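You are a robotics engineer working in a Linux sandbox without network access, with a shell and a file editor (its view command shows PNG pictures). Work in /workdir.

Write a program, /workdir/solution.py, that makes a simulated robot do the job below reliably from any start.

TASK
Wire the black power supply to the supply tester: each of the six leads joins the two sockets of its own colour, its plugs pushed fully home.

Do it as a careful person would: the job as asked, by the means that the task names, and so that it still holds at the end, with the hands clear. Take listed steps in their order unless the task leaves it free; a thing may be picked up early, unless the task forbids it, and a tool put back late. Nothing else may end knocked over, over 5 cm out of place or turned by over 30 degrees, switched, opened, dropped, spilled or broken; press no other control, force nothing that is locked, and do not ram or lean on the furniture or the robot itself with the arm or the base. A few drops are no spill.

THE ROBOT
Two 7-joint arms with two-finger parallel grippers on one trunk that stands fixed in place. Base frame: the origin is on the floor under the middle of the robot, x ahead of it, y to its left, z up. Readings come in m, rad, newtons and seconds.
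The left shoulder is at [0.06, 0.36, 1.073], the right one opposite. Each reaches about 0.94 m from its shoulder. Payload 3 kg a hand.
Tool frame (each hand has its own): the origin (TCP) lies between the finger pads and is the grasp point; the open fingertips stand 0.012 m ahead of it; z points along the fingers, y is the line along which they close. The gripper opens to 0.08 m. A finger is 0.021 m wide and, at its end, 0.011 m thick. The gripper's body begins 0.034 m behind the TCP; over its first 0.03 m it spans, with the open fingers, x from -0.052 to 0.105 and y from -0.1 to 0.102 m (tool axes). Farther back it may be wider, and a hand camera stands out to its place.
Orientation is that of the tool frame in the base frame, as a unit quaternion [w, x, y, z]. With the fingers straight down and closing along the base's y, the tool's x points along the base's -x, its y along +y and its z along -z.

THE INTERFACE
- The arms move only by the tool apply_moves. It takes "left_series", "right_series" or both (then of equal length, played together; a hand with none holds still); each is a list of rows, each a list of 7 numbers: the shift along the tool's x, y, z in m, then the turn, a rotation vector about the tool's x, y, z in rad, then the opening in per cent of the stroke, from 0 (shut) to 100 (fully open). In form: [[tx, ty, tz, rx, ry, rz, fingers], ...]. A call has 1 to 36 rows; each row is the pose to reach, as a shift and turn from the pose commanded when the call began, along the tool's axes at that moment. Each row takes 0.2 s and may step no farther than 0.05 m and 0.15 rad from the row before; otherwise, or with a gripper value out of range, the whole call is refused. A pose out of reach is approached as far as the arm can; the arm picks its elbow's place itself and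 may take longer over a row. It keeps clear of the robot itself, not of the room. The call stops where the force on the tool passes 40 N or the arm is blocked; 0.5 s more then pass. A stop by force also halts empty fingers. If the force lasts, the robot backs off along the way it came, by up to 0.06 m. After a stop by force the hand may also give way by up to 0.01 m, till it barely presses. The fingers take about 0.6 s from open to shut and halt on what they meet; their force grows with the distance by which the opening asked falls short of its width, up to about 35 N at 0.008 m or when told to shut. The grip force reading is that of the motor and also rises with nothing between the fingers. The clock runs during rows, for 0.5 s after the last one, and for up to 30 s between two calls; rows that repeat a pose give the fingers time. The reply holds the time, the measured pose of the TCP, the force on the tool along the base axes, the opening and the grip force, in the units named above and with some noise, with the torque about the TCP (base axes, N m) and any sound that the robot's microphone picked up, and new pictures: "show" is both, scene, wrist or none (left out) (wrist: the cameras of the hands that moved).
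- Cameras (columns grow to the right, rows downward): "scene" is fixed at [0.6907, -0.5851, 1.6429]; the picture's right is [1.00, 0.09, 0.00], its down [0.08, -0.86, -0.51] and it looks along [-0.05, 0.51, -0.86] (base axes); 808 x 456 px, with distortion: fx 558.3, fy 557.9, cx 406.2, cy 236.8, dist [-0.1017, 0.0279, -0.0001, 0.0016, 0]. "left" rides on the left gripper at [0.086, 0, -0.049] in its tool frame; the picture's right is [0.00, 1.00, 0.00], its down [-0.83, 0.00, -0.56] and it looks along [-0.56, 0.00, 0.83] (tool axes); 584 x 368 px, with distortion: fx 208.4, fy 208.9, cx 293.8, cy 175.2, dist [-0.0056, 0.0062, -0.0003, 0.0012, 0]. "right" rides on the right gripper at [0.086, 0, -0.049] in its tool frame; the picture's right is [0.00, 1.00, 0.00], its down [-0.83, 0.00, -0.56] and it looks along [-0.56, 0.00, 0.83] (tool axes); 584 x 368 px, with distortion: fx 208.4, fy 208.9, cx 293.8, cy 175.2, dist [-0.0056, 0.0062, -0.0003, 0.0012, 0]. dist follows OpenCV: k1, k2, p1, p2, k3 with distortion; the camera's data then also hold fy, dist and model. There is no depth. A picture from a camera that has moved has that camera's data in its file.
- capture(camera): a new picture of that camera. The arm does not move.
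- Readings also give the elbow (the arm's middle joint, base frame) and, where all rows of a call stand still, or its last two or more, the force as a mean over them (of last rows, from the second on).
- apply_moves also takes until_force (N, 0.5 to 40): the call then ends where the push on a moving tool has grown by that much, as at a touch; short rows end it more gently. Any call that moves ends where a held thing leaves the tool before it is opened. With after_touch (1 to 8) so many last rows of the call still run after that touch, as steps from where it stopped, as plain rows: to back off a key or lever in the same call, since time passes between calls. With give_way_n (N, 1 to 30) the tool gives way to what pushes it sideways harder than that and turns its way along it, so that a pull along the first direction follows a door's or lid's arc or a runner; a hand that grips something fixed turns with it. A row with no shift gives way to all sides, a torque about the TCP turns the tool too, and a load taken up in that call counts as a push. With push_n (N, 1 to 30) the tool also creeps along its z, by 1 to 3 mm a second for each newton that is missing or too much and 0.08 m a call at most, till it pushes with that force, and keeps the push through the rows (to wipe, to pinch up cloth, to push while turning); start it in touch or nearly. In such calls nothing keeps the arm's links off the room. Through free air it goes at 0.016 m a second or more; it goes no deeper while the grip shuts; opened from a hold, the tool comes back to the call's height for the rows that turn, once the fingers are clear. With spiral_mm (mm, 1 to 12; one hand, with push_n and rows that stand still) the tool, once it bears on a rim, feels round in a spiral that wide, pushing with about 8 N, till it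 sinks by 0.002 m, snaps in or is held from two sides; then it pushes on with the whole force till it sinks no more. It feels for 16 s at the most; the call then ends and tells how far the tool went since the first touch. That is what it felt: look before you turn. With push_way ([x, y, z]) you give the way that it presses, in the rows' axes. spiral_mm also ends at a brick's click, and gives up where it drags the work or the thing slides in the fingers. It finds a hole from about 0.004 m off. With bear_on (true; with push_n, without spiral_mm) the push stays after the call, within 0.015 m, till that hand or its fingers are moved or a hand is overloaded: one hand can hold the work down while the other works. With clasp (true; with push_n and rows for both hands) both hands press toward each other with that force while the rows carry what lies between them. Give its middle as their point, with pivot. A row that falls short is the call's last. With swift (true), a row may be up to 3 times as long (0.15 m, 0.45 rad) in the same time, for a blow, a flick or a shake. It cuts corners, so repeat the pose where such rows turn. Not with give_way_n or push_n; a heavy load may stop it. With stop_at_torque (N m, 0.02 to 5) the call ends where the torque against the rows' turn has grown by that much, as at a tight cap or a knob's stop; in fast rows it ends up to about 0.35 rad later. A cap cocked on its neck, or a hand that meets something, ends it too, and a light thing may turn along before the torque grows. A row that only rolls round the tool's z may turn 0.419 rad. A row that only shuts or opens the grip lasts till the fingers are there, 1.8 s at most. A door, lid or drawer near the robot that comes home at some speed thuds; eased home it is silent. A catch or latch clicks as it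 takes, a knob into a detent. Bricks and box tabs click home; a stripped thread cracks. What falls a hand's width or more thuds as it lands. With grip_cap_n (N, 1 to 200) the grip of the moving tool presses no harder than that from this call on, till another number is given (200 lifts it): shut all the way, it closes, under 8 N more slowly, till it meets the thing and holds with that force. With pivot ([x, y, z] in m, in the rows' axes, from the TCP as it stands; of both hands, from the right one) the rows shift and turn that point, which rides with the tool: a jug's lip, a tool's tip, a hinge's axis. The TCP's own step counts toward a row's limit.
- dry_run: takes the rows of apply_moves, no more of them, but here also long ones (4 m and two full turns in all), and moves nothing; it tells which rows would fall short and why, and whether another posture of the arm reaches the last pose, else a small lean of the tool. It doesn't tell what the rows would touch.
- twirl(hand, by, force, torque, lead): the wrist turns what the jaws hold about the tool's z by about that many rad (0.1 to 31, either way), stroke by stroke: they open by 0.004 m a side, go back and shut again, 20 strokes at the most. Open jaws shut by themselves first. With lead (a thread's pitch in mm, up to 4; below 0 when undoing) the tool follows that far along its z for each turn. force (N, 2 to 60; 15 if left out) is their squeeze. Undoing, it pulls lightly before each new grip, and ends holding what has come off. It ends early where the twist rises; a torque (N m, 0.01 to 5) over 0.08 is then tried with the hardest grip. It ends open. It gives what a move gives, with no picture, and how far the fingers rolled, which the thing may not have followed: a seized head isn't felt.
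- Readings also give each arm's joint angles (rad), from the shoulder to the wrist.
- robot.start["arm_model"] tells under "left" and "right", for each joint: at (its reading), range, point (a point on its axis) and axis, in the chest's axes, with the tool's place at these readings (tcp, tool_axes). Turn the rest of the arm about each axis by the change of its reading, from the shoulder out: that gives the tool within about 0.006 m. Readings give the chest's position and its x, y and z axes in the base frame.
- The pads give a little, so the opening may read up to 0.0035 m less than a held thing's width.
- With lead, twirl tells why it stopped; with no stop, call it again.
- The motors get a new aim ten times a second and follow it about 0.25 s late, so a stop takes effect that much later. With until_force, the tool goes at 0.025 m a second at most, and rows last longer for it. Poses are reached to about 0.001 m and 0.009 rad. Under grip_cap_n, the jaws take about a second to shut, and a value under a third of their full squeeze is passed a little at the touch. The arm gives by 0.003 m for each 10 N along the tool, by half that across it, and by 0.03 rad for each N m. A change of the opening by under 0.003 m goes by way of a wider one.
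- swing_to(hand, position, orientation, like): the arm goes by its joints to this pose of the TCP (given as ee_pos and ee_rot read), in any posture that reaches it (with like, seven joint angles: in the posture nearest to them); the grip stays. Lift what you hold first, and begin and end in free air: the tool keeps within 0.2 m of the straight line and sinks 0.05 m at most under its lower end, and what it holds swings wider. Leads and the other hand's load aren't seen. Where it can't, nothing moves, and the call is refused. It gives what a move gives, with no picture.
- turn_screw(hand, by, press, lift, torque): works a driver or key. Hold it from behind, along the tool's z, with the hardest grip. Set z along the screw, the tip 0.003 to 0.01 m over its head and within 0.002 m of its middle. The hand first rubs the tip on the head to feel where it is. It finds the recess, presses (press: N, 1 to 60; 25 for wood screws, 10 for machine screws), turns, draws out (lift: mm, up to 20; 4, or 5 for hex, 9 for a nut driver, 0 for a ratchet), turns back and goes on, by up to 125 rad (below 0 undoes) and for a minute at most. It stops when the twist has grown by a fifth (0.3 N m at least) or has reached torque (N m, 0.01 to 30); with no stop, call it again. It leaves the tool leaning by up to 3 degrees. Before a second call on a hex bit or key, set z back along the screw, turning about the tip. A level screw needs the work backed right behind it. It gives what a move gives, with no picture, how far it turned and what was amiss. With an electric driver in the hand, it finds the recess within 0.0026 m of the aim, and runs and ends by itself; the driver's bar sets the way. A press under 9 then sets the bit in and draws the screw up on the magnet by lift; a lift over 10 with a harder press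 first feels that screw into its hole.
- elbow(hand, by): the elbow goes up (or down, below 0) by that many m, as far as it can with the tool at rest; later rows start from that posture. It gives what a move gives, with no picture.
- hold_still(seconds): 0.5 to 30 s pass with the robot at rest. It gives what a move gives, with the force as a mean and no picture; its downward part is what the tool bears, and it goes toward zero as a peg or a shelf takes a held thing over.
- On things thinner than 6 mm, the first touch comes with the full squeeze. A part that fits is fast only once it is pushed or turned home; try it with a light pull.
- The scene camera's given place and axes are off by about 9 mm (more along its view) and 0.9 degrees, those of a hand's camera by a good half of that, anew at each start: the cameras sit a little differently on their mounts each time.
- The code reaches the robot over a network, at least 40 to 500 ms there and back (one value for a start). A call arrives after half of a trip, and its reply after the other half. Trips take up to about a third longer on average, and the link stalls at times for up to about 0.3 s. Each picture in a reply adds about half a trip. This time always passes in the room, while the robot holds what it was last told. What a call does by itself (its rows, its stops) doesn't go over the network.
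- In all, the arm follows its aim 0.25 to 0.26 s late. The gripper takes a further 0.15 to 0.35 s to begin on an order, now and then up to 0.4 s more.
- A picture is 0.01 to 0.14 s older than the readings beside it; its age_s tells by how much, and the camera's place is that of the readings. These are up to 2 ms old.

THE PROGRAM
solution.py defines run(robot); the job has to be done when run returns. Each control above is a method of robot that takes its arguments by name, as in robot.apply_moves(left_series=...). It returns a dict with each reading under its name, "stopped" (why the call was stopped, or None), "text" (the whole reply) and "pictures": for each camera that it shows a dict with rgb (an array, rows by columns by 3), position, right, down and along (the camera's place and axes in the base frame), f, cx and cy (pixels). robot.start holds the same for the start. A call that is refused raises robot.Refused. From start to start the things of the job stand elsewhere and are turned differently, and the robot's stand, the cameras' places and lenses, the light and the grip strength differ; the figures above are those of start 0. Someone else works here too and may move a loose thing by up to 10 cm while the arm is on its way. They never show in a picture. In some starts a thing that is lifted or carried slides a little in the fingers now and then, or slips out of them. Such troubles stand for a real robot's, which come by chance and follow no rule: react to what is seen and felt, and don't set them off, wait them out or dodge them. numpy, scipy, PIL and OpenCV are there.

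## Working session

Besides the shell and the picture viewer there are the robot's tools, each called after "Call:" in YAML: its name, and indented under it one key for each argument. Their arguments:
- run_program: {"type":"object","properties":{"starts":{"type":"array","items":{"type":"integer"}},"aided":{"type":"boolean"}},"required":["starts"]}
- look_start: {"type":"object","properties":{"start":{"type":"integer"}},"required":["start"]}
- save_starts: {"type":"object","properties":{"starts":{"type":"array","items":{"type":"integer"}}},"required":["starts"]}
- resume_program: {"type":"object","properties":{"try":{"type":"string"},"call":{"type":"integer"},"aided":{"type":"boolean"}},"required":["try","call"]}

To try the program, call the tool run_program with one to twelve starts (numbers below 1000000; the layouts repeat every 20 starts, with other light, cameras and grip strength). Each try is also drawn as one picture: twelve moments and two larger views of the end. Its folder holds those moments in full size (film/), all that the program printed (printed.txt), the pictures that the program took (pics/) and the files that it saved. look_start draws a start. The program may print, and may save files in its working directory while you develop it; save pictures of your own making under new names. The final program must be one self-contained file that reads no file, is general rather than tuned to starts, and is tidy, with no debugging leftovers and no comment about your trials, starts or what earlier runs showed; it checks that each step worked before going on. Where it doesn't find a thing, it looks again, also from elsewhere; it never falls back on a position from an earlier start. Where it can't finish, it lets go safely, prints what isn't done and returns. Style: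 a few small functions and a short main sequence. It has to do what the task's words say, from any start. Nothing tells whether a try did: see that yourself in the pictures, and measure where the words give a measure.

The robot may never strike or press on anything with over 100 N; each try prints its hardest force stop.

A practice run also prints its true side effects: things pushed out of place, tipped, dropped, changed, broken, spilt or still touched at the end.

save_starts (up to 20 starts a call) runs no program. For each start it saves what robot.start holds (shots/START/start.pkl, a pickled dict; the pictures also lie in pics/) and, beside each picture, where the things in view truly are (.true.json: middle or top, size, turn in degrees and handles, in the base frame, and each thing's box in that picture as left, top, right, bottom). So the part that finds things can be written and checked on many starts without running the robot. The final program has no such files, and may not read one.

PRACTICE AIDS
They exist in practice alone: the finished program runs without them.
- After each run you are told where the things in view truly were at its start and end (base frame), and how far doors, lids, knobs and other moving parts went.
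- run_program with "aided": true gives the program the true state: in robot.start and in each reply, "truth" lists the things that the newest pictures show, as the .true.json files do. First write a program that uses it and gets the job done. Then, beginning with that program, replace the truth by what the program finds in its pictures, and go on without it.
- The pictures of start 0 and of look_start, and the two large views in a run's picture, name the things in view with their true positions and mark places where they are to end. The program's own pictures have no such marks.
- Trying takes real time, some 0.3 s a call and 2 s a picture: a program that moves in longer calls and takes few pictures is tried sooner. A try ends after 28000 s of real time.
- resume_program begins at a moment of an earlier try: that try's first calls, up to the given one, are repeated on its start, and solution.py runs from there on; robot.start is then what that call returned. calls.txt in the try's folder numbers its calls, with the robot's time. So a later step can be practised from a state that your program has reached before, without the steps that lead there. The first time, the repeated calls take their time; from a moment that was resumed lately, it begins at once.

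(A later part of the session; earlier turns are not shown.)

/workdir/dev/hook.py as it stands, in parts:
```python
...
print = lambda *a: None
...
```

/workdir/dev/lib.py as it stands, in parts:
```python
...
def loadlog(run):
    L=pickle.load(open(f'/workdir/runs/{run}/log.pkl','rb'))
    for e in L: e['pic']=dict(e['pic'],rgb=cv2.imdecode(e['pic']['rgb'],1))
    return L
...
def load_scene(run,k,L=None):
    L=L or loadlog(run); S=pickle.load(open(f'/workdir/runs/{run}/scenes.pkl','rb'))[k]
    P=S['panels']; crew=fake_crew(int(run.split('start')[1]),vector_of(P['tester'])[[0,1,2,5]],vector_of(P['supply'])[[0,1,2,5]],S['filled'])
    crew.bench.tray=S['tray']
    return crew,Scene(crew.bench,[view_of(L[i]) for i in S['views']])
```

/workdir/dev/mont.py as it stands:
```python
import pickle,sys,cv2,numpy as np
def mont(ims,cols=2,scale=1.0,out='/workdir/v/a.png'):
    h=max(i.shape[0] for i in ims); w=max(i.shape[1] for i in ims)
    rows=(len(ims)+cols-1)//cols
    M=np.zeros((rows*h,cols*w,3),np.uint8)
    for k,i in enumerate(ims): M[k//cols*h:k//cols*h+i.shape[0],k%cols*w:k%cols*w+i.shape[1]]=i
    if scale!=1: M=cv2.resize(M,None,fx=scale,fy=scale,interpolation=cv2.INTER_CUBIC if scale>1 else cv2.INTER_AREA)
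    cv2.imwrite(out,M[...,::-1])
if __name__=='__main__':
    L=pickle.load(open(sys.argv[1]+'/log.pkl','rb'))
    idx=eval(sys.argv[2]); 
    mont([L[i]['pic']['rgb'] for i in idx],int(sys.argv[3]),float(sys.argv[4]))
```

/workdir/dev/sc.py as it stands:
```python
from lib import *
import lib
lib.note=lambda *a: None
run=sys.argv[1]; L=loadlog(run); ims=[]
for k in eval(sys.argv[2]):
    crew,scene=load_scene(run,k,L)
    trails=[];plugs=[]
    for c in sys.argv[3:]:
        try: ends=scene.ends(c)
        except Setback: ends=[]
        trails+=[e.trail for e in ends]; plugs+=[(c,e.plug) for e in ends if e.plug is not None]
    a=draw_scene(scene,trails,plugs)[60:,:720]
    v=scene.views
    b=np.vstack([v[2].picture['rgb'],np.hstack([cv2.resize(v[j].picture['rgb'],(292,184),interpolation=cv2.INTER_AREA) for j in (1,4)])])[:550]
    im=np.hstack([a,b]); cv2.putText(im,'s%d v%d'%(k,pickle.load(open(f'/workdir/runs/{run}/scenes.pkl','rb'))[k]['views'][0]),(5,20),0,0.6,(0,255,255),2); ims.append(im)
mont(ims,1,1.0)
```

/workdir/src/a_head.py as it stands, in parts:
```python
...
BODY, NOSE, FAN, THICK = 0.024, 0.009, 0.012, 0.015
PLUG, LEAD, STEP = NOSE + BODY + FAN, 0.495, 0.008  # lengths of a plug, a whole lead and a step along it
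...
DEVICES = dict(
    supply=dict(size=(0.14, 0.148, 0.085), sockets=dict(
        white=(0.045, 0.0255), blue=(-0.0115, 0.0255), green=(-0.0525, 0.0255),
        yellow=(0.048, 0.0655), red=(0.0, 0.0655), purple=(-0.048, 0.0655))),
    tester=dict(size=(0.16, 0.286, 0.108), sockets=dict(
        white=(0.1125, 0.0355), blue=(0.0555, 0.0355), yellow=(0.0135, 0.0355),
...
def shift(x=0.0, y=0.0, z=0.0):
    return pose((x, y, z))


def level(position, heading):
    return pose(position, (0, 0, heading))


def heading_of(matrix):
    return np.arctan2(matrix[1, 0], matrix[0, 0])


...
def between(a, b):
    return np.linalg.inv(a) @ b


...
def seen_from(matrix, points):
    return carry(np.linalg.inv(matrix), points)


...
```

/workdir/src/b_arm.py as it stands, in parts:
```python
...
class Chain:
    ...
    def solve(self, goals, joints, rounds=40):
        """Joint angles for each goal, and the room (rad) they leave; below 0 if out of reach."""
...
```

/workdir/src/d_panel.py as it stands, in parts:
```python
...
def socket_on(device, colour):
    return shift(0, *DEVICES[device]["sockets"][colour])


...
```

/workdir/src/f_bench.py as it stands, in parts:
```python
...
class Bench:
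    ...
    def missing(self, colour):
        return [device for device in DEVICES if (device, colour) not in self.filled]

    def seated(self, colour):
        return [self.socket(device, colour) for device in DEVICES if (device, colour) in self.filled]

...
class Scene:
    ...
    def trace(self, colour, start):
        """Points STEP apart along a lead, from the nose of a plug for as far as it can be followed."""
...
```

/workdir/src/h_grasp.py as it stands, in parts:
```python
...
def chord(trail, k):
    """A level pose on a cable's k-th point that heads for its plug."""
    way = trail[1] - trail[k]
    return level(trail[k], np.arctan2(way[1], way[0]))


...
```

View /workdir/v/a.png

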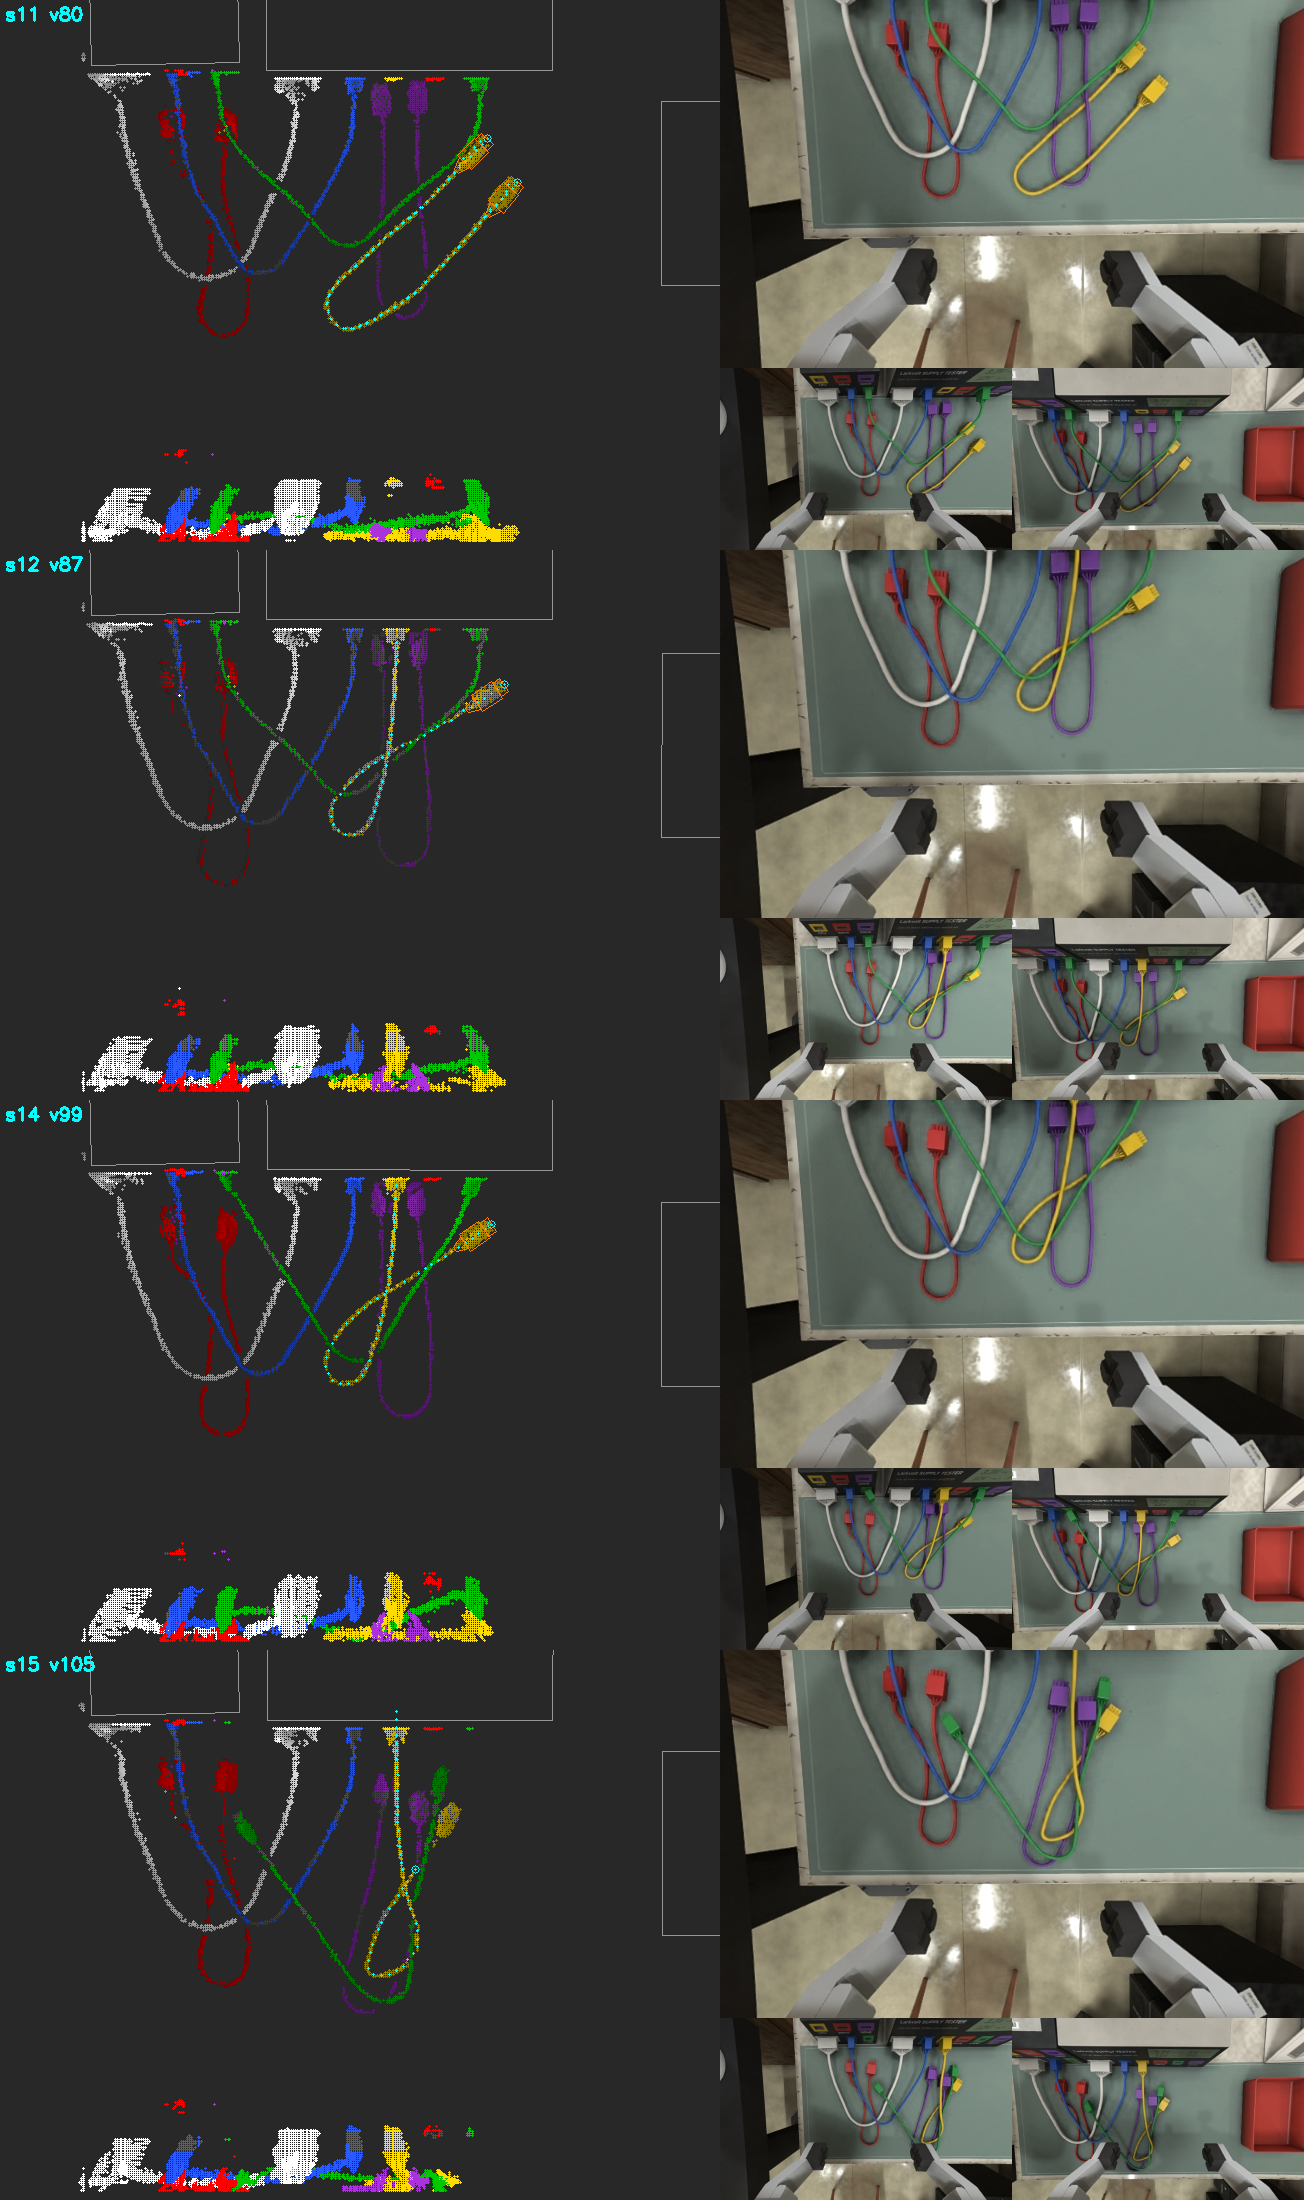

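```bash
cd /workdir; cp -r src src_011; mkdir -p cache; cat > dev/cache.py <<'EOF'
from lib import *
import lib,re
lib.note=lambda *a: None
def actions(run):
    acts={};k=None
    for l in open(f'/workdir/runs/{run}/notes.txt'):
        t=l.split('] ',1)[1] if '] ' in l else ''
        if t.startswith('SCENE'): k=int(t.split()[1]); acts[k]=dict(lines=[],colour=None)
        elif k is not None:
            if t.startswith('ENDS'): acts[k]['colour']=t.split()[1]
            if re.match(r'\s*(HAUL|PICK|pushed|hauled|SETBACK|width)',t) or 'pop' in t or 'thud' in t: acts[k]['lines'].append(t.strip())
    return acts
for run in sys.argv[1:]:
    L=loadlog(run); A=actions(run); out={}
    for k in A:
        crew,scene=load_scene(run,k,L)
        ends={}
        for c in {A[k]['colour'],A.get(k-1,{}).get('colour')}-{None}:
            try: ends[c]=[tuple(e) for e in scene.ends(c)] if crew.bench.missing(c) else []
            except Setback: ends[c]=None
            ends[c,'seated']=[scene.trace(c,s) for s in crew.bench.seated(c)]
        out[k]=dict(A[k],ends=ends,points=scene.points.astype('f4'),colours=scene.colours.astype('i1'),solid=scene.solid,inland=scene.inland.astype('f2'),panels=crew.bench.panels,filled=crew.bench.filled,tray=crew.bench.tray)
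    pickle.dump(out,open(f'/workdir/cache/{run}.pkl','wb')); print(run,len(out),flush=True)
EOF
cd dev; export OMP_NUM_THREADS=1; (time python3 cache.py 011_start{0,1,2,3,4,5} > /tmp/c1.txt 2>&1) 2>/tmp/t1 & python3 cache.py 011_start{7,13,14,16,18,19} > /tmp/c2.txt 2>&1; wait; cat /tmp/c1.txt /tmp/c2.txt /tmp/t1
```

```text
011_start0 23
011_start1 24
011_start2 23
011_start3 30
011_start4 28
011_start5 26
011_start7 28
011_start13 22
011_start14 26
011_start16 31
011_start18 20
011_start19 29

real	5m54.713s
user	5m44.192s
sys	0m5.748s
```

```bash
cd /workdir/dev; cat > rod1.py <<'EOF'
from lib import *
import re
NL=31; LINK=LEAD/NL
def nodes(s): return (s[...,0]+1j*s[...,1])[...,None]+np.concatenate([np.zeros(s.shape[:-1]+(1,)),np.cumsum(LINK*np.exp(1j*s[...,2:]),-1)],-1)
M=np.r_[0,0,1:NL+1]; MM=np.maximum.outer(M,M)
D=np.diff(np.eye(NL+2)[2:],axis=0)
def model(P):
    j=np.arange(1,NL); k=np.where((j<3)|(j>NL-3),30.,1.)
    rest=np.exp(-(np.abs(j-NL/2)/P['kink'])**4); rest*=P['turn']/rest.sum()
    return k,rest
def flex(s,t,w,k,rest):
    u=np.concatenate([np.tile([1,1j],(len(s),1)),1j*LINK*np.exp(1j*s[:,2:])],1)
    W=np.cumsum(w[:,::-1],1)[:,::-1]; F=np.cumsum((w*(t-nodes(s)))[:,::-1],1)[:,::-1]
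    H=(u[:,:,None]*u.conj()[:,None]).real*W[:,MM]+D.T@(k[:,None]*D)
    g=(u.conj()*F[:,M]).real-((s@D.T-rest)*k)@D
    d=np.linalg.solve(H,g[...,None])[...,0]
    return s+d/np.maximum(1,np.abs(d[:,2:]).max(1,keepdims=True)/0.4)
def cz(F,p): p=seen_from(F,p); return p[...,0]+1j*p[...,1]
def shape_of(S,c):
    """nodes from the supply end, or None if the traces are not clean"""
    F=S['panels']['tester']; E=S['ends'].get(c)
    if E is None: return None
    tr={e[1]:cz(F,e[3]) for e in E if e[2] is not None}
    seated=[d for d in DEVICES if (d,c) in S['filled']]
    for d,t in zip(seated,S['ends'][c,'seated']): tr[d]=cz(F,t)
    if len(tr)<2: return None
    t=np.zeros(NL+1,complex); w=np.zeros(NL+1)
    for d,sl in (('supply',slice(None)),('tester',slice(None,None,-1))):
        q=tr[d][::2][:17]; t[sl][:len(q)]=q; w[sl][:len(q)]=1
    if w.sum()<26: return None
    idx=np.flatnonzero(w); p=np.interp(np.arange(NL+1),idx,t[idx])
    s=np.r_[p[0].real,p[0].imag,np.unwrap(np.angle(np.diff(p)))][None]
    k,rest=model(dict(kink=2.5,turn=np.sign(s[0,-1]-s[0,2])*3.2))
    for _ in range(6): s=flex(s,t[None],w[None]*2e4,k,rest)
    if np.abs(nodes(s)[0]-t)[idx].max()>0.012: return None
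    return s[0]
def samples():
    out=[]
    for f in sorted(glob.glob('/workdir/cache/*.pkl')):
        C=pickle.load(open(f,'rb'))
        for k in C:
            S=C[k]; c=S['colour']; ls=' '.join(S['lines'])
            if c is None or k+1 not in C or 'SETBACK' in ls or 'hauled False' in ls or 'pop' in ls or 'thud' in ls: continue
            a,b=shape_of(S,c),shape_of(C[k+1],c)
            if a is None or b is None: continue
            F=S['panels']['tester']; seated=[d for d in DEVICES if (d,c) in S['filled']]
            name=f.split('/')[-1][:-4]+':%d'%k
            if ls.startswith('HAUL'):
                m=re.match(r'HAUL \w+ (\w+) \w+ (\d+) \[(.*?)\] to \[(.*?)\] pull (\S+) lift (\S+)',ls)
                e=[e for e in S['ends'][c] if e[1]==m[1]][0]; kk=int(m[2]); pl=np.array(m[4].split(),float)
                sp=between(F,chord(e[3],kk)); last=level((*pl[:2],0),pl[2])@shift(NOSE-kk*STEP)
                P=lambda T:(T[0,3]+1j*T[1,3],heading_of(T))
                way=[P(sp),P(sp@shift(-float(m[5])*(float(m[5])>.006))),P(last)]
                out.append(dict(name=name,kind='haul',c=c,dev=m[1],k=kk,way=way,lift=float(m[6]),a=a,b=b,seated=seated))
            elif ls.startswith('PICK') and 'pushed True' in ls and not seated:
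                d=ls.split()[2]; e=[e for e in S['ends'][c] if e[1]==d][0]
                so=between(F,C[k+1]['panels'][d]@socket_on(d,c)); P=lambda T:(T[0,3]+1j*T[1,3],heading_of(T))
                out.append(dict(name=name,kind='pick',c=c,dev=d,k=2,way=[P(between(F,e[2])),P(so@shift(-.1)),P(so)],lift=.1,a=a,b=b,seated=seated))
    return out
if __name__=='__main__':
    X=samples(); pickle.dump(X,open('/workdir/cache/samples.pk','wb'))
    print(len(X),collections.Counter((x['kind'],x['c']) for x in X))
    ini=[x['a'] for x in X if x['c'] in('yellow','purple','red','green') and abs(x['a'][-1]-x['a'][2]-3.14)<.3]
    print(len(ini),np.median([np.diff(s[2:]) for s in ini],0).round(2), np.array([s[-1]-s[2] for s in (x['a'] for x in X)]).round(1))
EOF
python3 rod1.py
```

```text
128 Counter({('haul', 'green'): 41, ('haul', 'blue'): 13, ('haul', 'yellow'): 13, ('pick', 'green'): 12, ('haul', 'purple'): 12, ('pick', 'blue'): 10, ('pick', 'white'): 8, ('pick', 'purple'): 6, ('haul', 'red'): 5, ('pick', 'red'): 4, ('pick', 'yellow'): 3, ('haul', 'white'): 1})
43 [-0.   -0.   -0.02 -0.02 -0.03 -0.03 -0.01  0.01  0.03  0.04  0.04  0.04  0.23  0.63  0.75  0.67  0.56  0.2   0.01  0.03  0.01 -0.01 -0.01 -0.   -0.01 -0.01 -0.01 -0.01  0.    0.  ] [ 3.2  2.7  2.8  2.7  2.4  2.7  2.6 -3.6 -3.7  2.4  2.6 -3.7  3.1  3.2  3.1  3.1  3.1  4.2  4.1  3.   2.   2.8  2.   3.   3.1  2.4  3.1  3.2 -3.9  3.1  2.9  3.2  3.3  3.3  3.   3.1  3.1  2.9  2.7
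  2.   3.1  3.1  3.1  2.4  3.1  3.2  1.8  3.1  3.2  4.1 -4.9  1.3  1.3  1.7  1.6  0.5  1.6  3.1  3.1  3.1 -4.2  3.2  3.2  3.1 -3.5  3.1  2.4  2.4  2.9  3.  -3.2  3.2  1.6  1.6  1.8  1.7 -4.5 -4.4
  3.1  3.1  3.   3.   1.7  3.2  3.3  3.   3.1  2.3  1.7  3.1  3.3  3.2  3.   3.2  2.8  2.1  3.1  3.1  2.3  2.5  3.2  2.8  2.9  2.6  2.8  2.2  2.8 -3.9 -4.   1.8  2.   2.   2.9  3.1  3.1  2.4  3.1
  3.2  3.1  3.3  2.8  2.7  2.9  3.1  3.2  2.   1.6  1.5]
```

```bash
cd /workdir/dev; cat > rod2.py <<'EOF'
from rod1 import *
X=pickle.load(open('/workdir/cache/samples.pk','rb'))
STEPS=24
def prep(X):
    s=np.array([x['a'] for x in X]); p=nodes(s); B=len(X)
    hold=np.array([x['k']/2 if x['dev']=='supply' else NL-x['k']/2 for x in X])
    pos=[];ang=[]
    for x in X:
        z=np.array([w[0] for w in x['way']]); h=np.unwrap([w[1] for w in x['way']])
        L=np.r_[0,np.cumsum(np.abs(np.diff(z))+0.1*np.abs(np.diff(h))+1e-6)]; u=np.linspace(0,L[-1],STEPS+1)
        pos.append(np.interp(u,L,z)); ang.append(np.interp(u,L,h))
    fixed=np.zeros((B,NL+1))
    for i,x in enumerate(X):
        if 'supply' in x['seated']: fixed[i,:3]=1
        if 'tester' in x['seated']: fixed[i,-3:]=1
    return s,p,hold,np.array(pos),np.array(ang),fixed
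def sim(X,P,pre=None):
    s,p0,hold,pos,ang,fixed=pre or prep(X); j=np.arange(NL+1)
    k,rest=model(P); rest=rest*np.sign(s[:,-1]-s[:,2])[:,None]
    pick=np.array([x['kind']=='pick' for x in X]); lift=np.array([x['lift'] for x in X]); white=np.array([x['c']=='white' for x in X])
    d=np.abs(j-hold[:,None]); pin=(d<=1)*1.0
    base=P['f']*np.where((j<3)|(j>NL-3),P['plug'],1.)*np.where(white,P['white'],1)[:,None]
    ds=np.where(fixed[:,:1]>0,j,np.where(fixed[:,-1:]>0,NL-j,99))
    base=base*np.clip(ds/P['seat'],0,1)**4
    fr=base*np.clip(d/(P['span']*(lift[:,None]/0.02)**P['pw']),0,1)**4
    p=p0; v=0*p.real+P['v0']
    for n in range(1,STEPS+1+P['after']):
        m=min(n,STEPS)
        tgt=pos[:,m,None]+(p0-pos[:,:1])*np.exp(1j*(ang[:,m]-ang[:,0]))[:,None]
        if n>STEPS: pin=pin*pick[:,None]; fr=np.where(pick[:,None],base*np.clip(d/P['seat'],0,1)**4,base)
        for it in range(P['its']):
            w=fr/(v+P['eps'])+1e-2; w=np.where(pin+fixed>0,1e6,w)
            t=np.where(pin>0,tgt,np.where(fixed>0,p0,p))
            s=flex(s,t,w,k,rest); v=np.abs(nodes(s)-p)
        p=nodes(s)
    return s
def errs(X,s):
    p=nodes(s); q=nodes(np.array([x['b'] for x in X]))
    e=np.abs(p-q); e2=np.abs(p-q[:,::-1]); sw=e2.mean(1)<e.mean(1)
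    return np.where(sw[:,None],e2,e)
P0=dict(kink=2.5,turn=3.15,f=.3,plug=2.,white=1.,seat=8.,span=6.,pw=.4,eps=3e-4,v0=.003,after=3,its=1)
if __name__=='__main__':
    pre=prep(X); pick=np.array([x['kind']=='pick' for x in X])
    q=nodes(np.array([x['b'] for x in X])); print('moved',np.abs(q-pre[1]).mean())
    def score(P):
        e=errs(X,sim(X,P,pre)); m=(e[:,[1,-2]].mean(1)+e.mean(1))/2
        return np.minimum(m,.05).mean(),e
    P=dict(P0)
    for f in (.03,.1,.3,1,3): P['f']=f; t=time.time(); print(f,score(P)[0],time.time()-t)
    P=dict(P0); best=score(P)[0]
    for r in (2,1.5,1.3,1.15):
      for key in 'f plug white seat span pw eps kink turn'.split():
        for m in (r,1/r):
            if key=='turn': m=m**.2
            while True:
                Q=dict(P); Q[key]*=m; c=score(Q)[0]
                if c<best-1e-5: best,P=c,Q
                else: break
      print(round(best,4),{k:round(v,4) for k,v in P.items()},flush=True)
    e=score(P)[1]; pickle.dump(P,open('/workdir/cache/P.pk','wb'))
    for sel,n in ((pick,'pick'),(~pick,'haul')): print(n,np.percentile(e[sel][:,[1,-2]].max(1),[25,50,75,90]),np.percentile(e[sel][:,15],[25,50,75,90]))
EOF
OMP_NUM_THREADS=1 python3 rod2.py
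```

```text
moved 0.0900689413544119
0.03 0.032683049055420944 0.11893510818481445
0.1 0.019673017762505345 0.11574220657348633
0.3 0.020026949597731568 0.12269330024719238
1 0.025590050294254277 0.11865782737731934
3 0.027823477793367336 0.11500167846679688
0.015 {'kink': 2.5, 'turn': 3.15, 'f': 0.15, 'plug': 4.0, 'white': 0.25, 'seat': 16.0, 'span': 6.0, 'pw': 0.4, 'eps': 0.0012, 'v0': 0.003, 'after': 3, 'its': 1}
0.015 {'kink': 2.5, 'turn': 3.15, 'f': 0.15, 'plug': 4.0, 'white': 0.25, 'seat': 16.0, 'span': 6.0, 'pw': 0.6, 'eps': 0.0012, 'v0': 0.003, 'after': 3, 'its': 1}
0.015 {'kink': 2.5, 'turn': 3.15, 'f': 0.15, 'plug': 4.0, 'white': 0.25, 'seat': 20.8, 'span': 4.6154, 'pw': 0.6, 'eps': 0.0012, 'v0': 0.003, 'after': 3, 'its': 1}
0.0149 {'kink': 2.5, 'turn': 3.15, 'f': 0.15, 'plug': 4.0, 'white': 0.25, 'seat': 20.8, 'span': 5.3077, 'pw': 0.6, 'eps': 0.0012, 'v0': 0.003, 'after': 3, 'its': 1}
pick [0.008 0.015 0.032 0.04 ] [0.006 0.015 0.027 0.035]
haul [0.011 0.018 0.037 0.063] [0.005 0.012 0.022 0.039]
```

```bash
cd /workdir/dev; cat > rod3.py <<'EOF'
from rod2 import *
P=pickle.load(open('/workdir/cache/P.pk','rb')); s=sim(X,P); e=errs(X,s)[:,[1,-2]].max(1)
pick=np.array([x['kind']=='pick' for x in X])
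sel=list(np.flatnonzero(pick)[np.argsort(-e[pick])][:18:2])+list(np.flatnonzero(~pick)[np.argsort(-e[~pick])][:30:2])
ims=[]
for i in sel:
    x=X[i]; im=np.zeros((220,360,3),np.uint8)+30; px=lambda z:np.c_[(0.38-z.imag)*520,(0.04-z.real)*520].astype(np.int32)
    for z,col in ((nodes(x['a']),(120,120,120)),(nodes(x['b']),(0,255,0)),(nodes(s[i]),(255,80,255))): cv2.polylines(im,[px(z)],False,col,1,cv2.LINE_AA)
    for w in x['way']: cv2.circle(im,tuple(px(np.array([w[0]]))[0].tolist()),3,(255,255,0),-1)
    cv2.putText(im,'%s %s %s k%d l%.2f e%.0f'%(x['name'][9:],x['c'],x['kind'],x['k'],x['lift'],e[i]*1000),(3,212),0,.45,(255,255,255),1); cv2.rectangle(im,(0,0),(359,219),(90,90,90)); ims.append(im)
mont(ims,4,1.0)
EOF
python3 rod3.py
```

```text
(no output)
```

View /workdir/v/a.png

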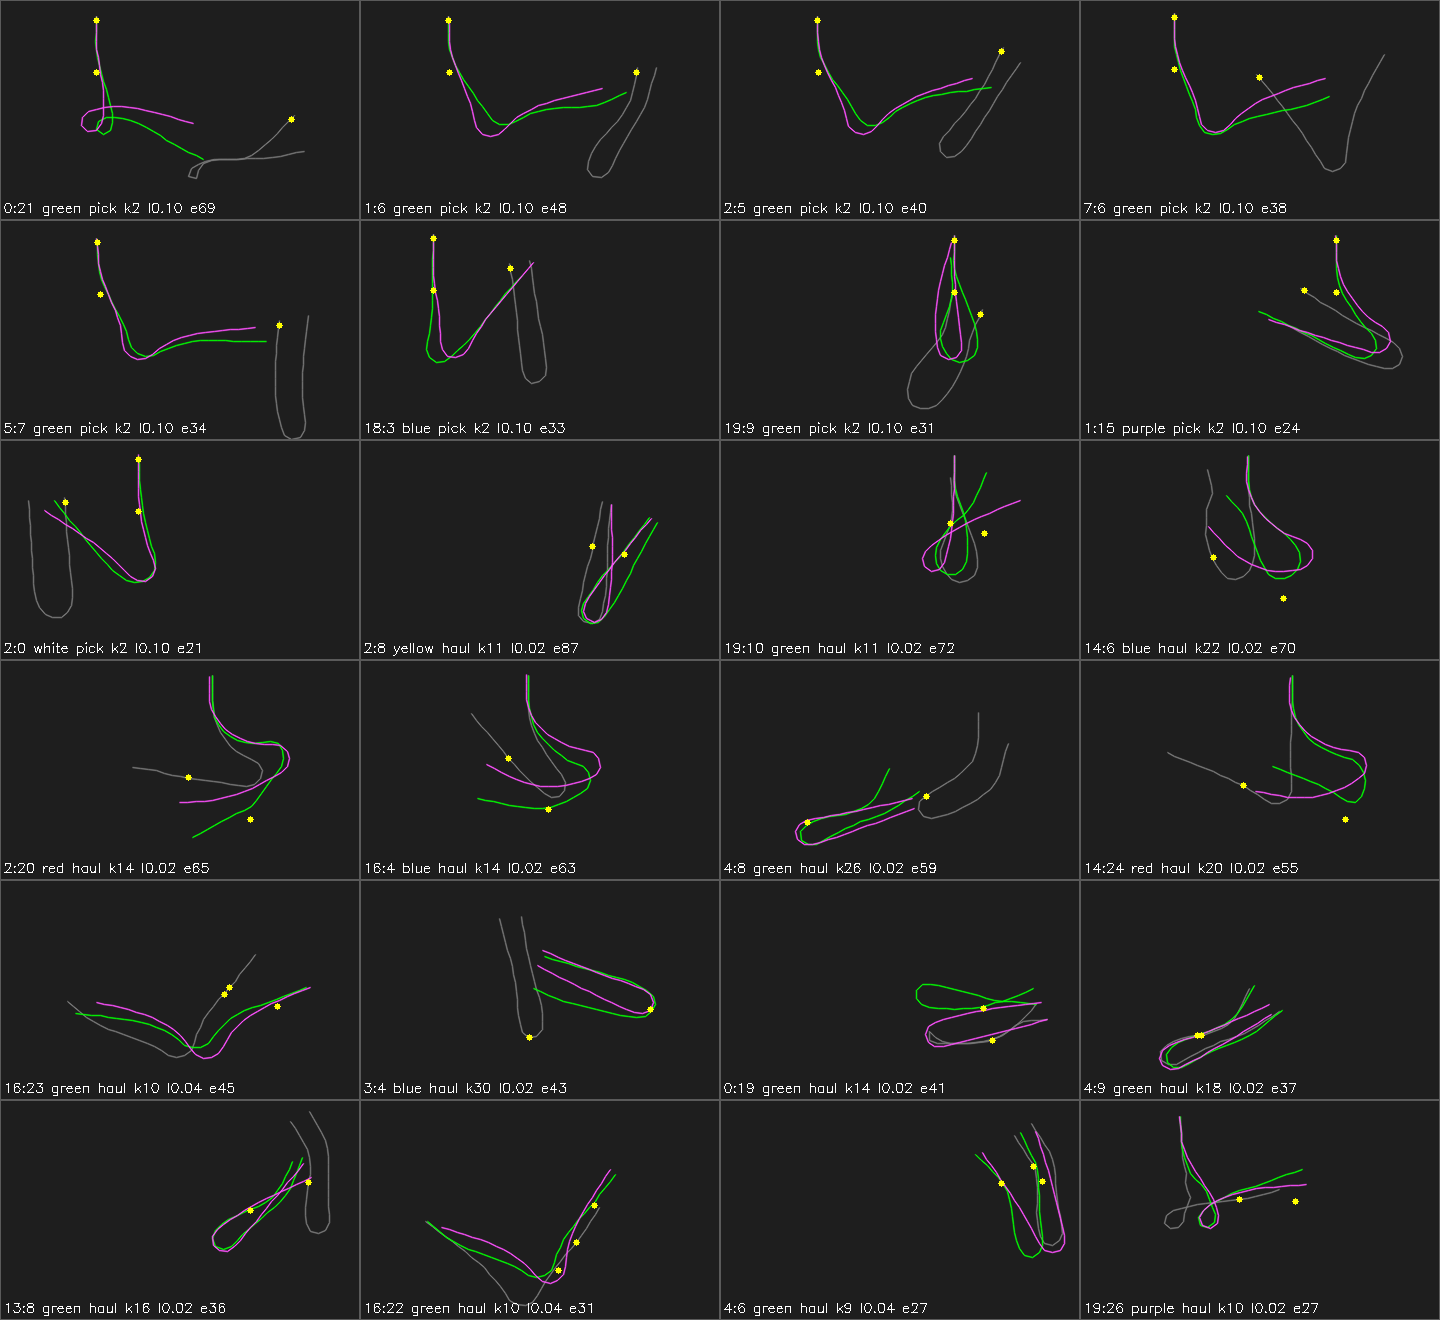

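```bash
cd /workdir/dev; python3 - <<'EOF'
s=open('rod2.py').read()
s=s.replace("k,rest=model(P); rest=rest*np.sign(s[:,-1]-s[:,2])[:,None]","k,rest=model(P); k=k*np.where(np.abs(np.arange(1,NL)-NL/2)<3,P['soft'],1); rest=rest*np.sign(s[:,-1]-s[:,2])[:,None]; rest=rest+P['mem']*(s@D.T-rest)")
s=s.replace("P0=dict(kink=2.5,turn=3.15,f=.3,plug=2.,white=1.,seat=8.,span=6.,pw=.4,eps=3e-4,v0=.003,after=3,its=1)","P0=dict(kink=2.5,turn=3.15,f=.15,plug=4.,white=.3,seat=16.,span=6.,pw=.5,eps=1e-3,v0=.003,after=int(sys.argv[1]),its=int(sys.argv[2]),soft=.7,mem=.1)")
s=s.replace("'f plug white seat span pw eps kink turn'","'soft mem f plug white seat span pw eps kink turn v0'")
s=s.replace("    for f in (.03,.1,.3,1,3): P['f']=f; t=time.time(); print(f,score(P)[0],time.time()-t)\n","")
s=s.replace("      print(round(best,4),{k:round(v,4) for k,v in P.items()},flush=True)\n","    print(round(best,4),{k:round(v,4) for k,v in P.items()},flush=True)\n")
open('rod2.py','w').write(s)
EOF
export OMP_NUM_THREADS=1; (python3 rod2.py 3 1; python3 rod2.py 1 1) > /tmp/a & (python3 rod2.py 6 1; python3 rod2.py 2 2) >/tmp/b; wait; cat /tmp/a /tmp/b
```

```text
moved 0.0900689413544119
0.0136 {'kink': 2.5, 'turn': 3.15, 'f': 0.15, 'plug': 4.0, 'white': 0.2, 'seat': 20.8696, 'span': 6.0, 'pw': 0.65, 'eps': 0.0026, 'v0': 0.0015, 'after': 3, 'its': 1, 'soft': 0.7179, 'mem': 0.6}
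pick [0.008 0.016 0.025 0.035] [0.006 0.011 0.021 0.034]
haul [0.01  0.016 0.036 0.061] [0.005 0.012 0.022 0.033]
moved 0.0900689413544119
0.0143 {'kink': 1.1111, 'turn': 2.7284, 'f': 0.15, 'plug': 5.2, 'white': 0.15, 'seat': 32.0, 'span': 6.9, 'pw': 0.5, 'eps': 0.0039, 'v0': 0.003, 'after': 1, 'its': 1, 'soft': 0.7179, 'mem': 0.8}
pick [0.009 0.019 0.028 0.032] [0.005 0.013 0.025 0.035]
haul [0.009 0.016 0.035 0.063] [0.005 0.013 0.023 0.034]
moved 0.0900689413544119
0.0138 {'kink': 2.5, 'turn': 3.15, 'f': 0.15, 'plug': 3.0, 'white': 0.2, 'seat': 24.0, 'span': 9.0, 'pw': 0.4333, 'eps': 0.0015, 'v0': 0.003, 'after': 6, 'its': 1, 'soft': 0.6087, 'mem': 0.52}
pick [0.008 0.017 0.027 0.043] [0.005 0.011 0.024 0.032]
haul [0.009 0.016 0.03  0.065] [0.005 0.01  0.02  0.027]
moved 0.0900689413544119
0.0137 {'kink': 2.5, 'turn': 3.15, 'f': 0.1, 'plug': 6.0, 'white': 0.2, 'seat': 16.0, 'span': 4.0, 'pw': 0.75, 'eps': 0.0026, 'v0': 0.003, 'after': 2, 'its': 2, 'soft': 0.7179, 'mem': 0.6}
pick [0.008 0.013 0.025 0.029] [0.006 0.009 0.02  0.028]
haul [0.011 0.016 0.036 0.06 ] [0.005 0.012 0.022 0.031]
```

```bash
cd /workdir/dev; python3 sc.py 011_start13 "[10,11,12,15]" green
```

```text
(no output)
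```

View /workdir/v/a.png

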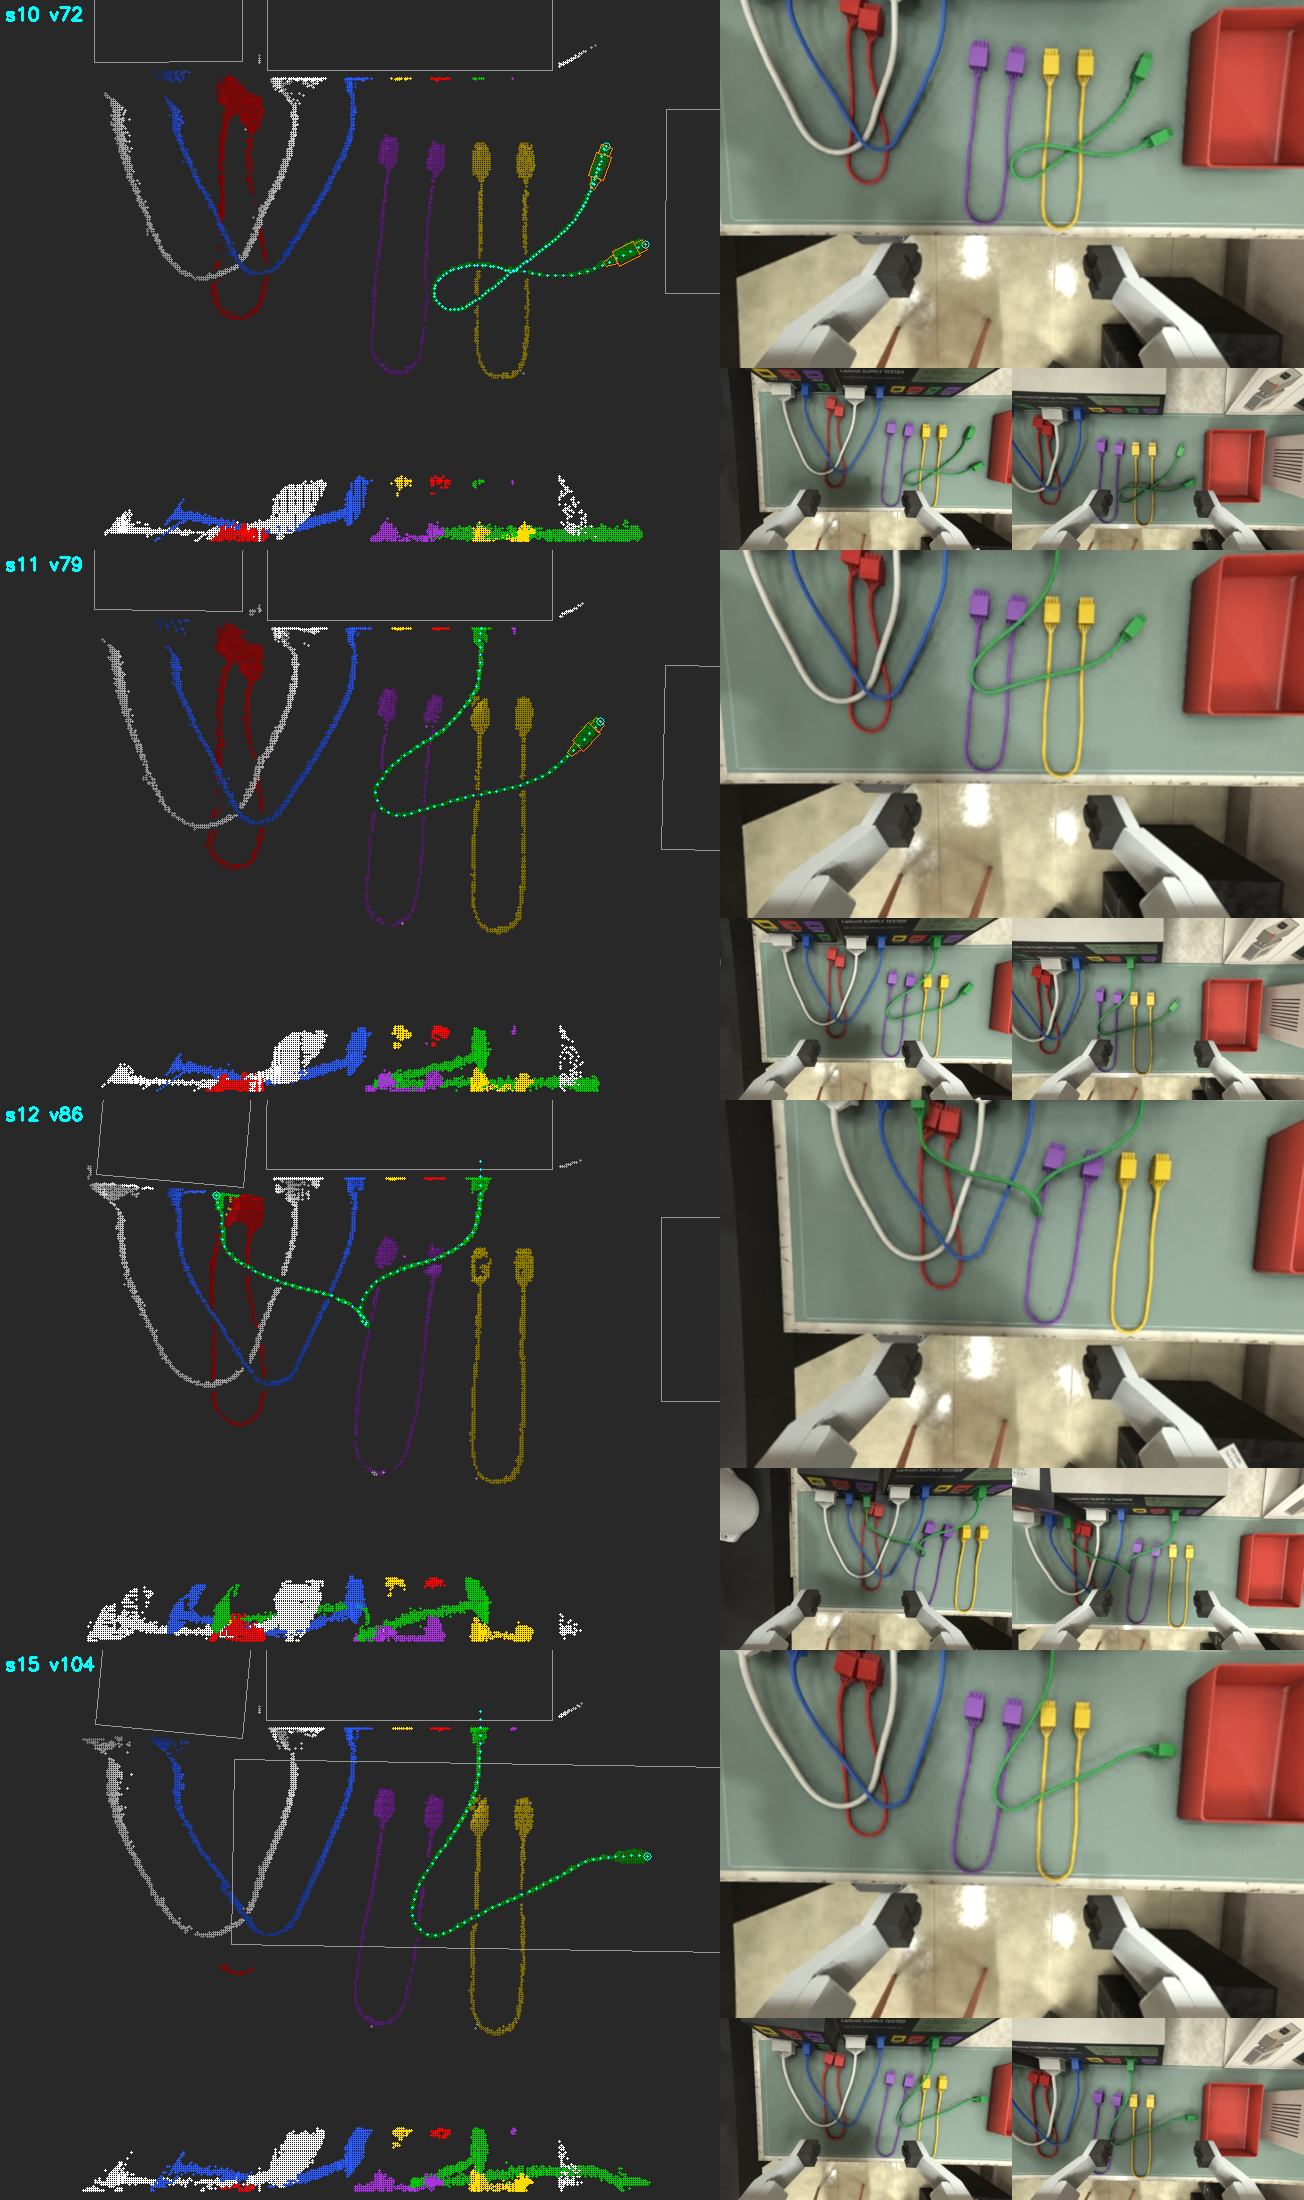

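```bash
cd /workdir/dev; cat > t30.py <<'EOF'
from lib import *
for run in sys.argv[1:]:
    L=pickle.load(open(f'/workdir/runs/{run}/log.pkl','rb')); T={}
    S=pickle.load(open(f'/workdir/runs/{run}/scenes.pkl','rb'))[-1]
    if run==sys.argv[1]: print([ (t['name'],) for t in L[S['views'][1]]['truth']], L[S['views'][1]]['truth'][0])
    tr=L[S['views'][1]]['truth']; out=[]
    for d,c in sorted(S['filled']):
        so=S['panels'][d]@socket_on(d,c); P=[t for t in tr if t['name']==c+' plug']
        if not P: continue
        t=min(P,key=lambda t:np.linalg.norm(t['centre']-so[:3,3])); e=seen_from(so,t['centre'])*1000
        out.append('%s%s %.1f,%.1f,%.1f y%.0f t%.0f'%(d[0],c[0],e[0]+12.5,e[1],e[2],(t['yaw']+90-np.degrees(heading_of(so))+180)%360-180,t['tilt']))
    print(run[9:],' | '.join(out))
EOF
python3 t30.py 011_start{0,1,2,3,18,14}
```

```text
[('white lead',), ('white plug',), ('white plug',), ('red lead',), ('red plug',), ('red plug',), ('blue lead',), ('blue plug',), ('blue plug',), ('purple lead',), ('purple plug',), ('purple plug',), ('yellow lead',), ('yellow plug',), ('yellow plug',), ('green lead',)] {'name': 'white lead', 'centre': [0.55, -0.022, 0.756], 'corners': [[0.531, -0.092, 0.749], [0.682, -0.016, 0.774], [0.555, 0.11, 0.766], [0.481, -0.049, 0.746]], 'top_z': 0.774}
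0 sb -2.3,0.4,1.4 y-177 t86 | sw -2.2,0.4,0.4 y3 t90 | tb -1.3,2.1,0.4 y179 t90 | tw -1.6,1.7,-0.6 y-1 t93
1 sb -0.9,-1.5,-0.4 y1 t90 | sp -1.0,-0.4,-0.4 y-0 t90 | sr -0.9,-0.3,-0.4 y-0 t90 | sw -1.6,-0.7,-0.4 y2 t91 | sy -1.6,-0.9,-0.4 y1 t90 | tb -2.0,0.2,-0.4 y-3 t90 | tp -1.7,-0.8,-0.4 y-0 t90 | tr -1.5,-1.4,-0.4 y-0 t90 | tw -1.2,-1.0,-1.4 y-0 t92 | ty -2.1,-0.2,-0.4 y-3 t90
2 sb -1.1,-1.9,0.3 y2 t90 | sp -1.9,-2.9,-0.7 y6 t92 | sr -1.1,-0.7,-0.7 y-0 t93 | sw -1.7,-1.1,0.3 y1 t91 | sy -1.0,-2.0,0.3 y1 t90 | tb -1.3,-1.0,0.3 y-2 t90 | tp -2.0,-1.3,0.3 y-0 t90 | tr -1.7,-1.9,0.3 y-0 t90 | tw -2.5,-0.0,-0.7 y-3 t92 | ty -2.2,-0.7,0.3 y-2 t90
3 sb -0.6,-0.7,0.4 y1 t90 | sp -0.6,-0.9,0.4 y1 t90 | sr 0.0,-0.1,0.4 y0 t90 | sw -0.7,-0.6,0.4 y0 t91 | sy -0.7,-0.8,0.4 y1 t90 | tb -0.7,0.7,0.4 y-5 t91 | tp -0.1,0.3,0.4 y-1 t90 | tr -0.3,-0.2,0.4 y0 t89 | tw -2.8,1.6,-0.6 y-6 t94 | ty -0.5,0.2,0.4 y-2 t90
18 sb -1.6,-1.6,0.5 y4 t90 | sp -0.8,-1.2,0.5 y1 t90 | sr -0.9,-1.1,0.5 y0 t89 | sw -1.1,-0.9,0.5 y1 t91 | sy -1.1,-1.0,0.5 y0 t90 | tb -1.6,0.7,0.5 y-2 t90 | tp -0.9,-0.3,0.5 y-0 t90 | tr -0.9,-0.1,0.5 y-0 t90 | tw -4.0,1.7,-1.5 y-6 t95 | ty -2.7,2.4,0.5 y-6 t89
14 sb -0.1,-1.2,0.4 y1 t90 | sp -0.7,-0.8,0.4 y0 t90 | sw -0.2,-1.1,0.4 y0 t91 | sy -0.9,-0.6,-0.6 y1 t92 | tb -1.1,-0.1,0.4 y-2 t91 | tp -1.3,-0.4,0.4 y-1 t90 | tr -1.2,-1.0,-0.6 y1 t92 | tw -4.6,1.6,-2.6 y-8 t98 | ty -1.2,-0.6,0.4 y-1 t90
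```

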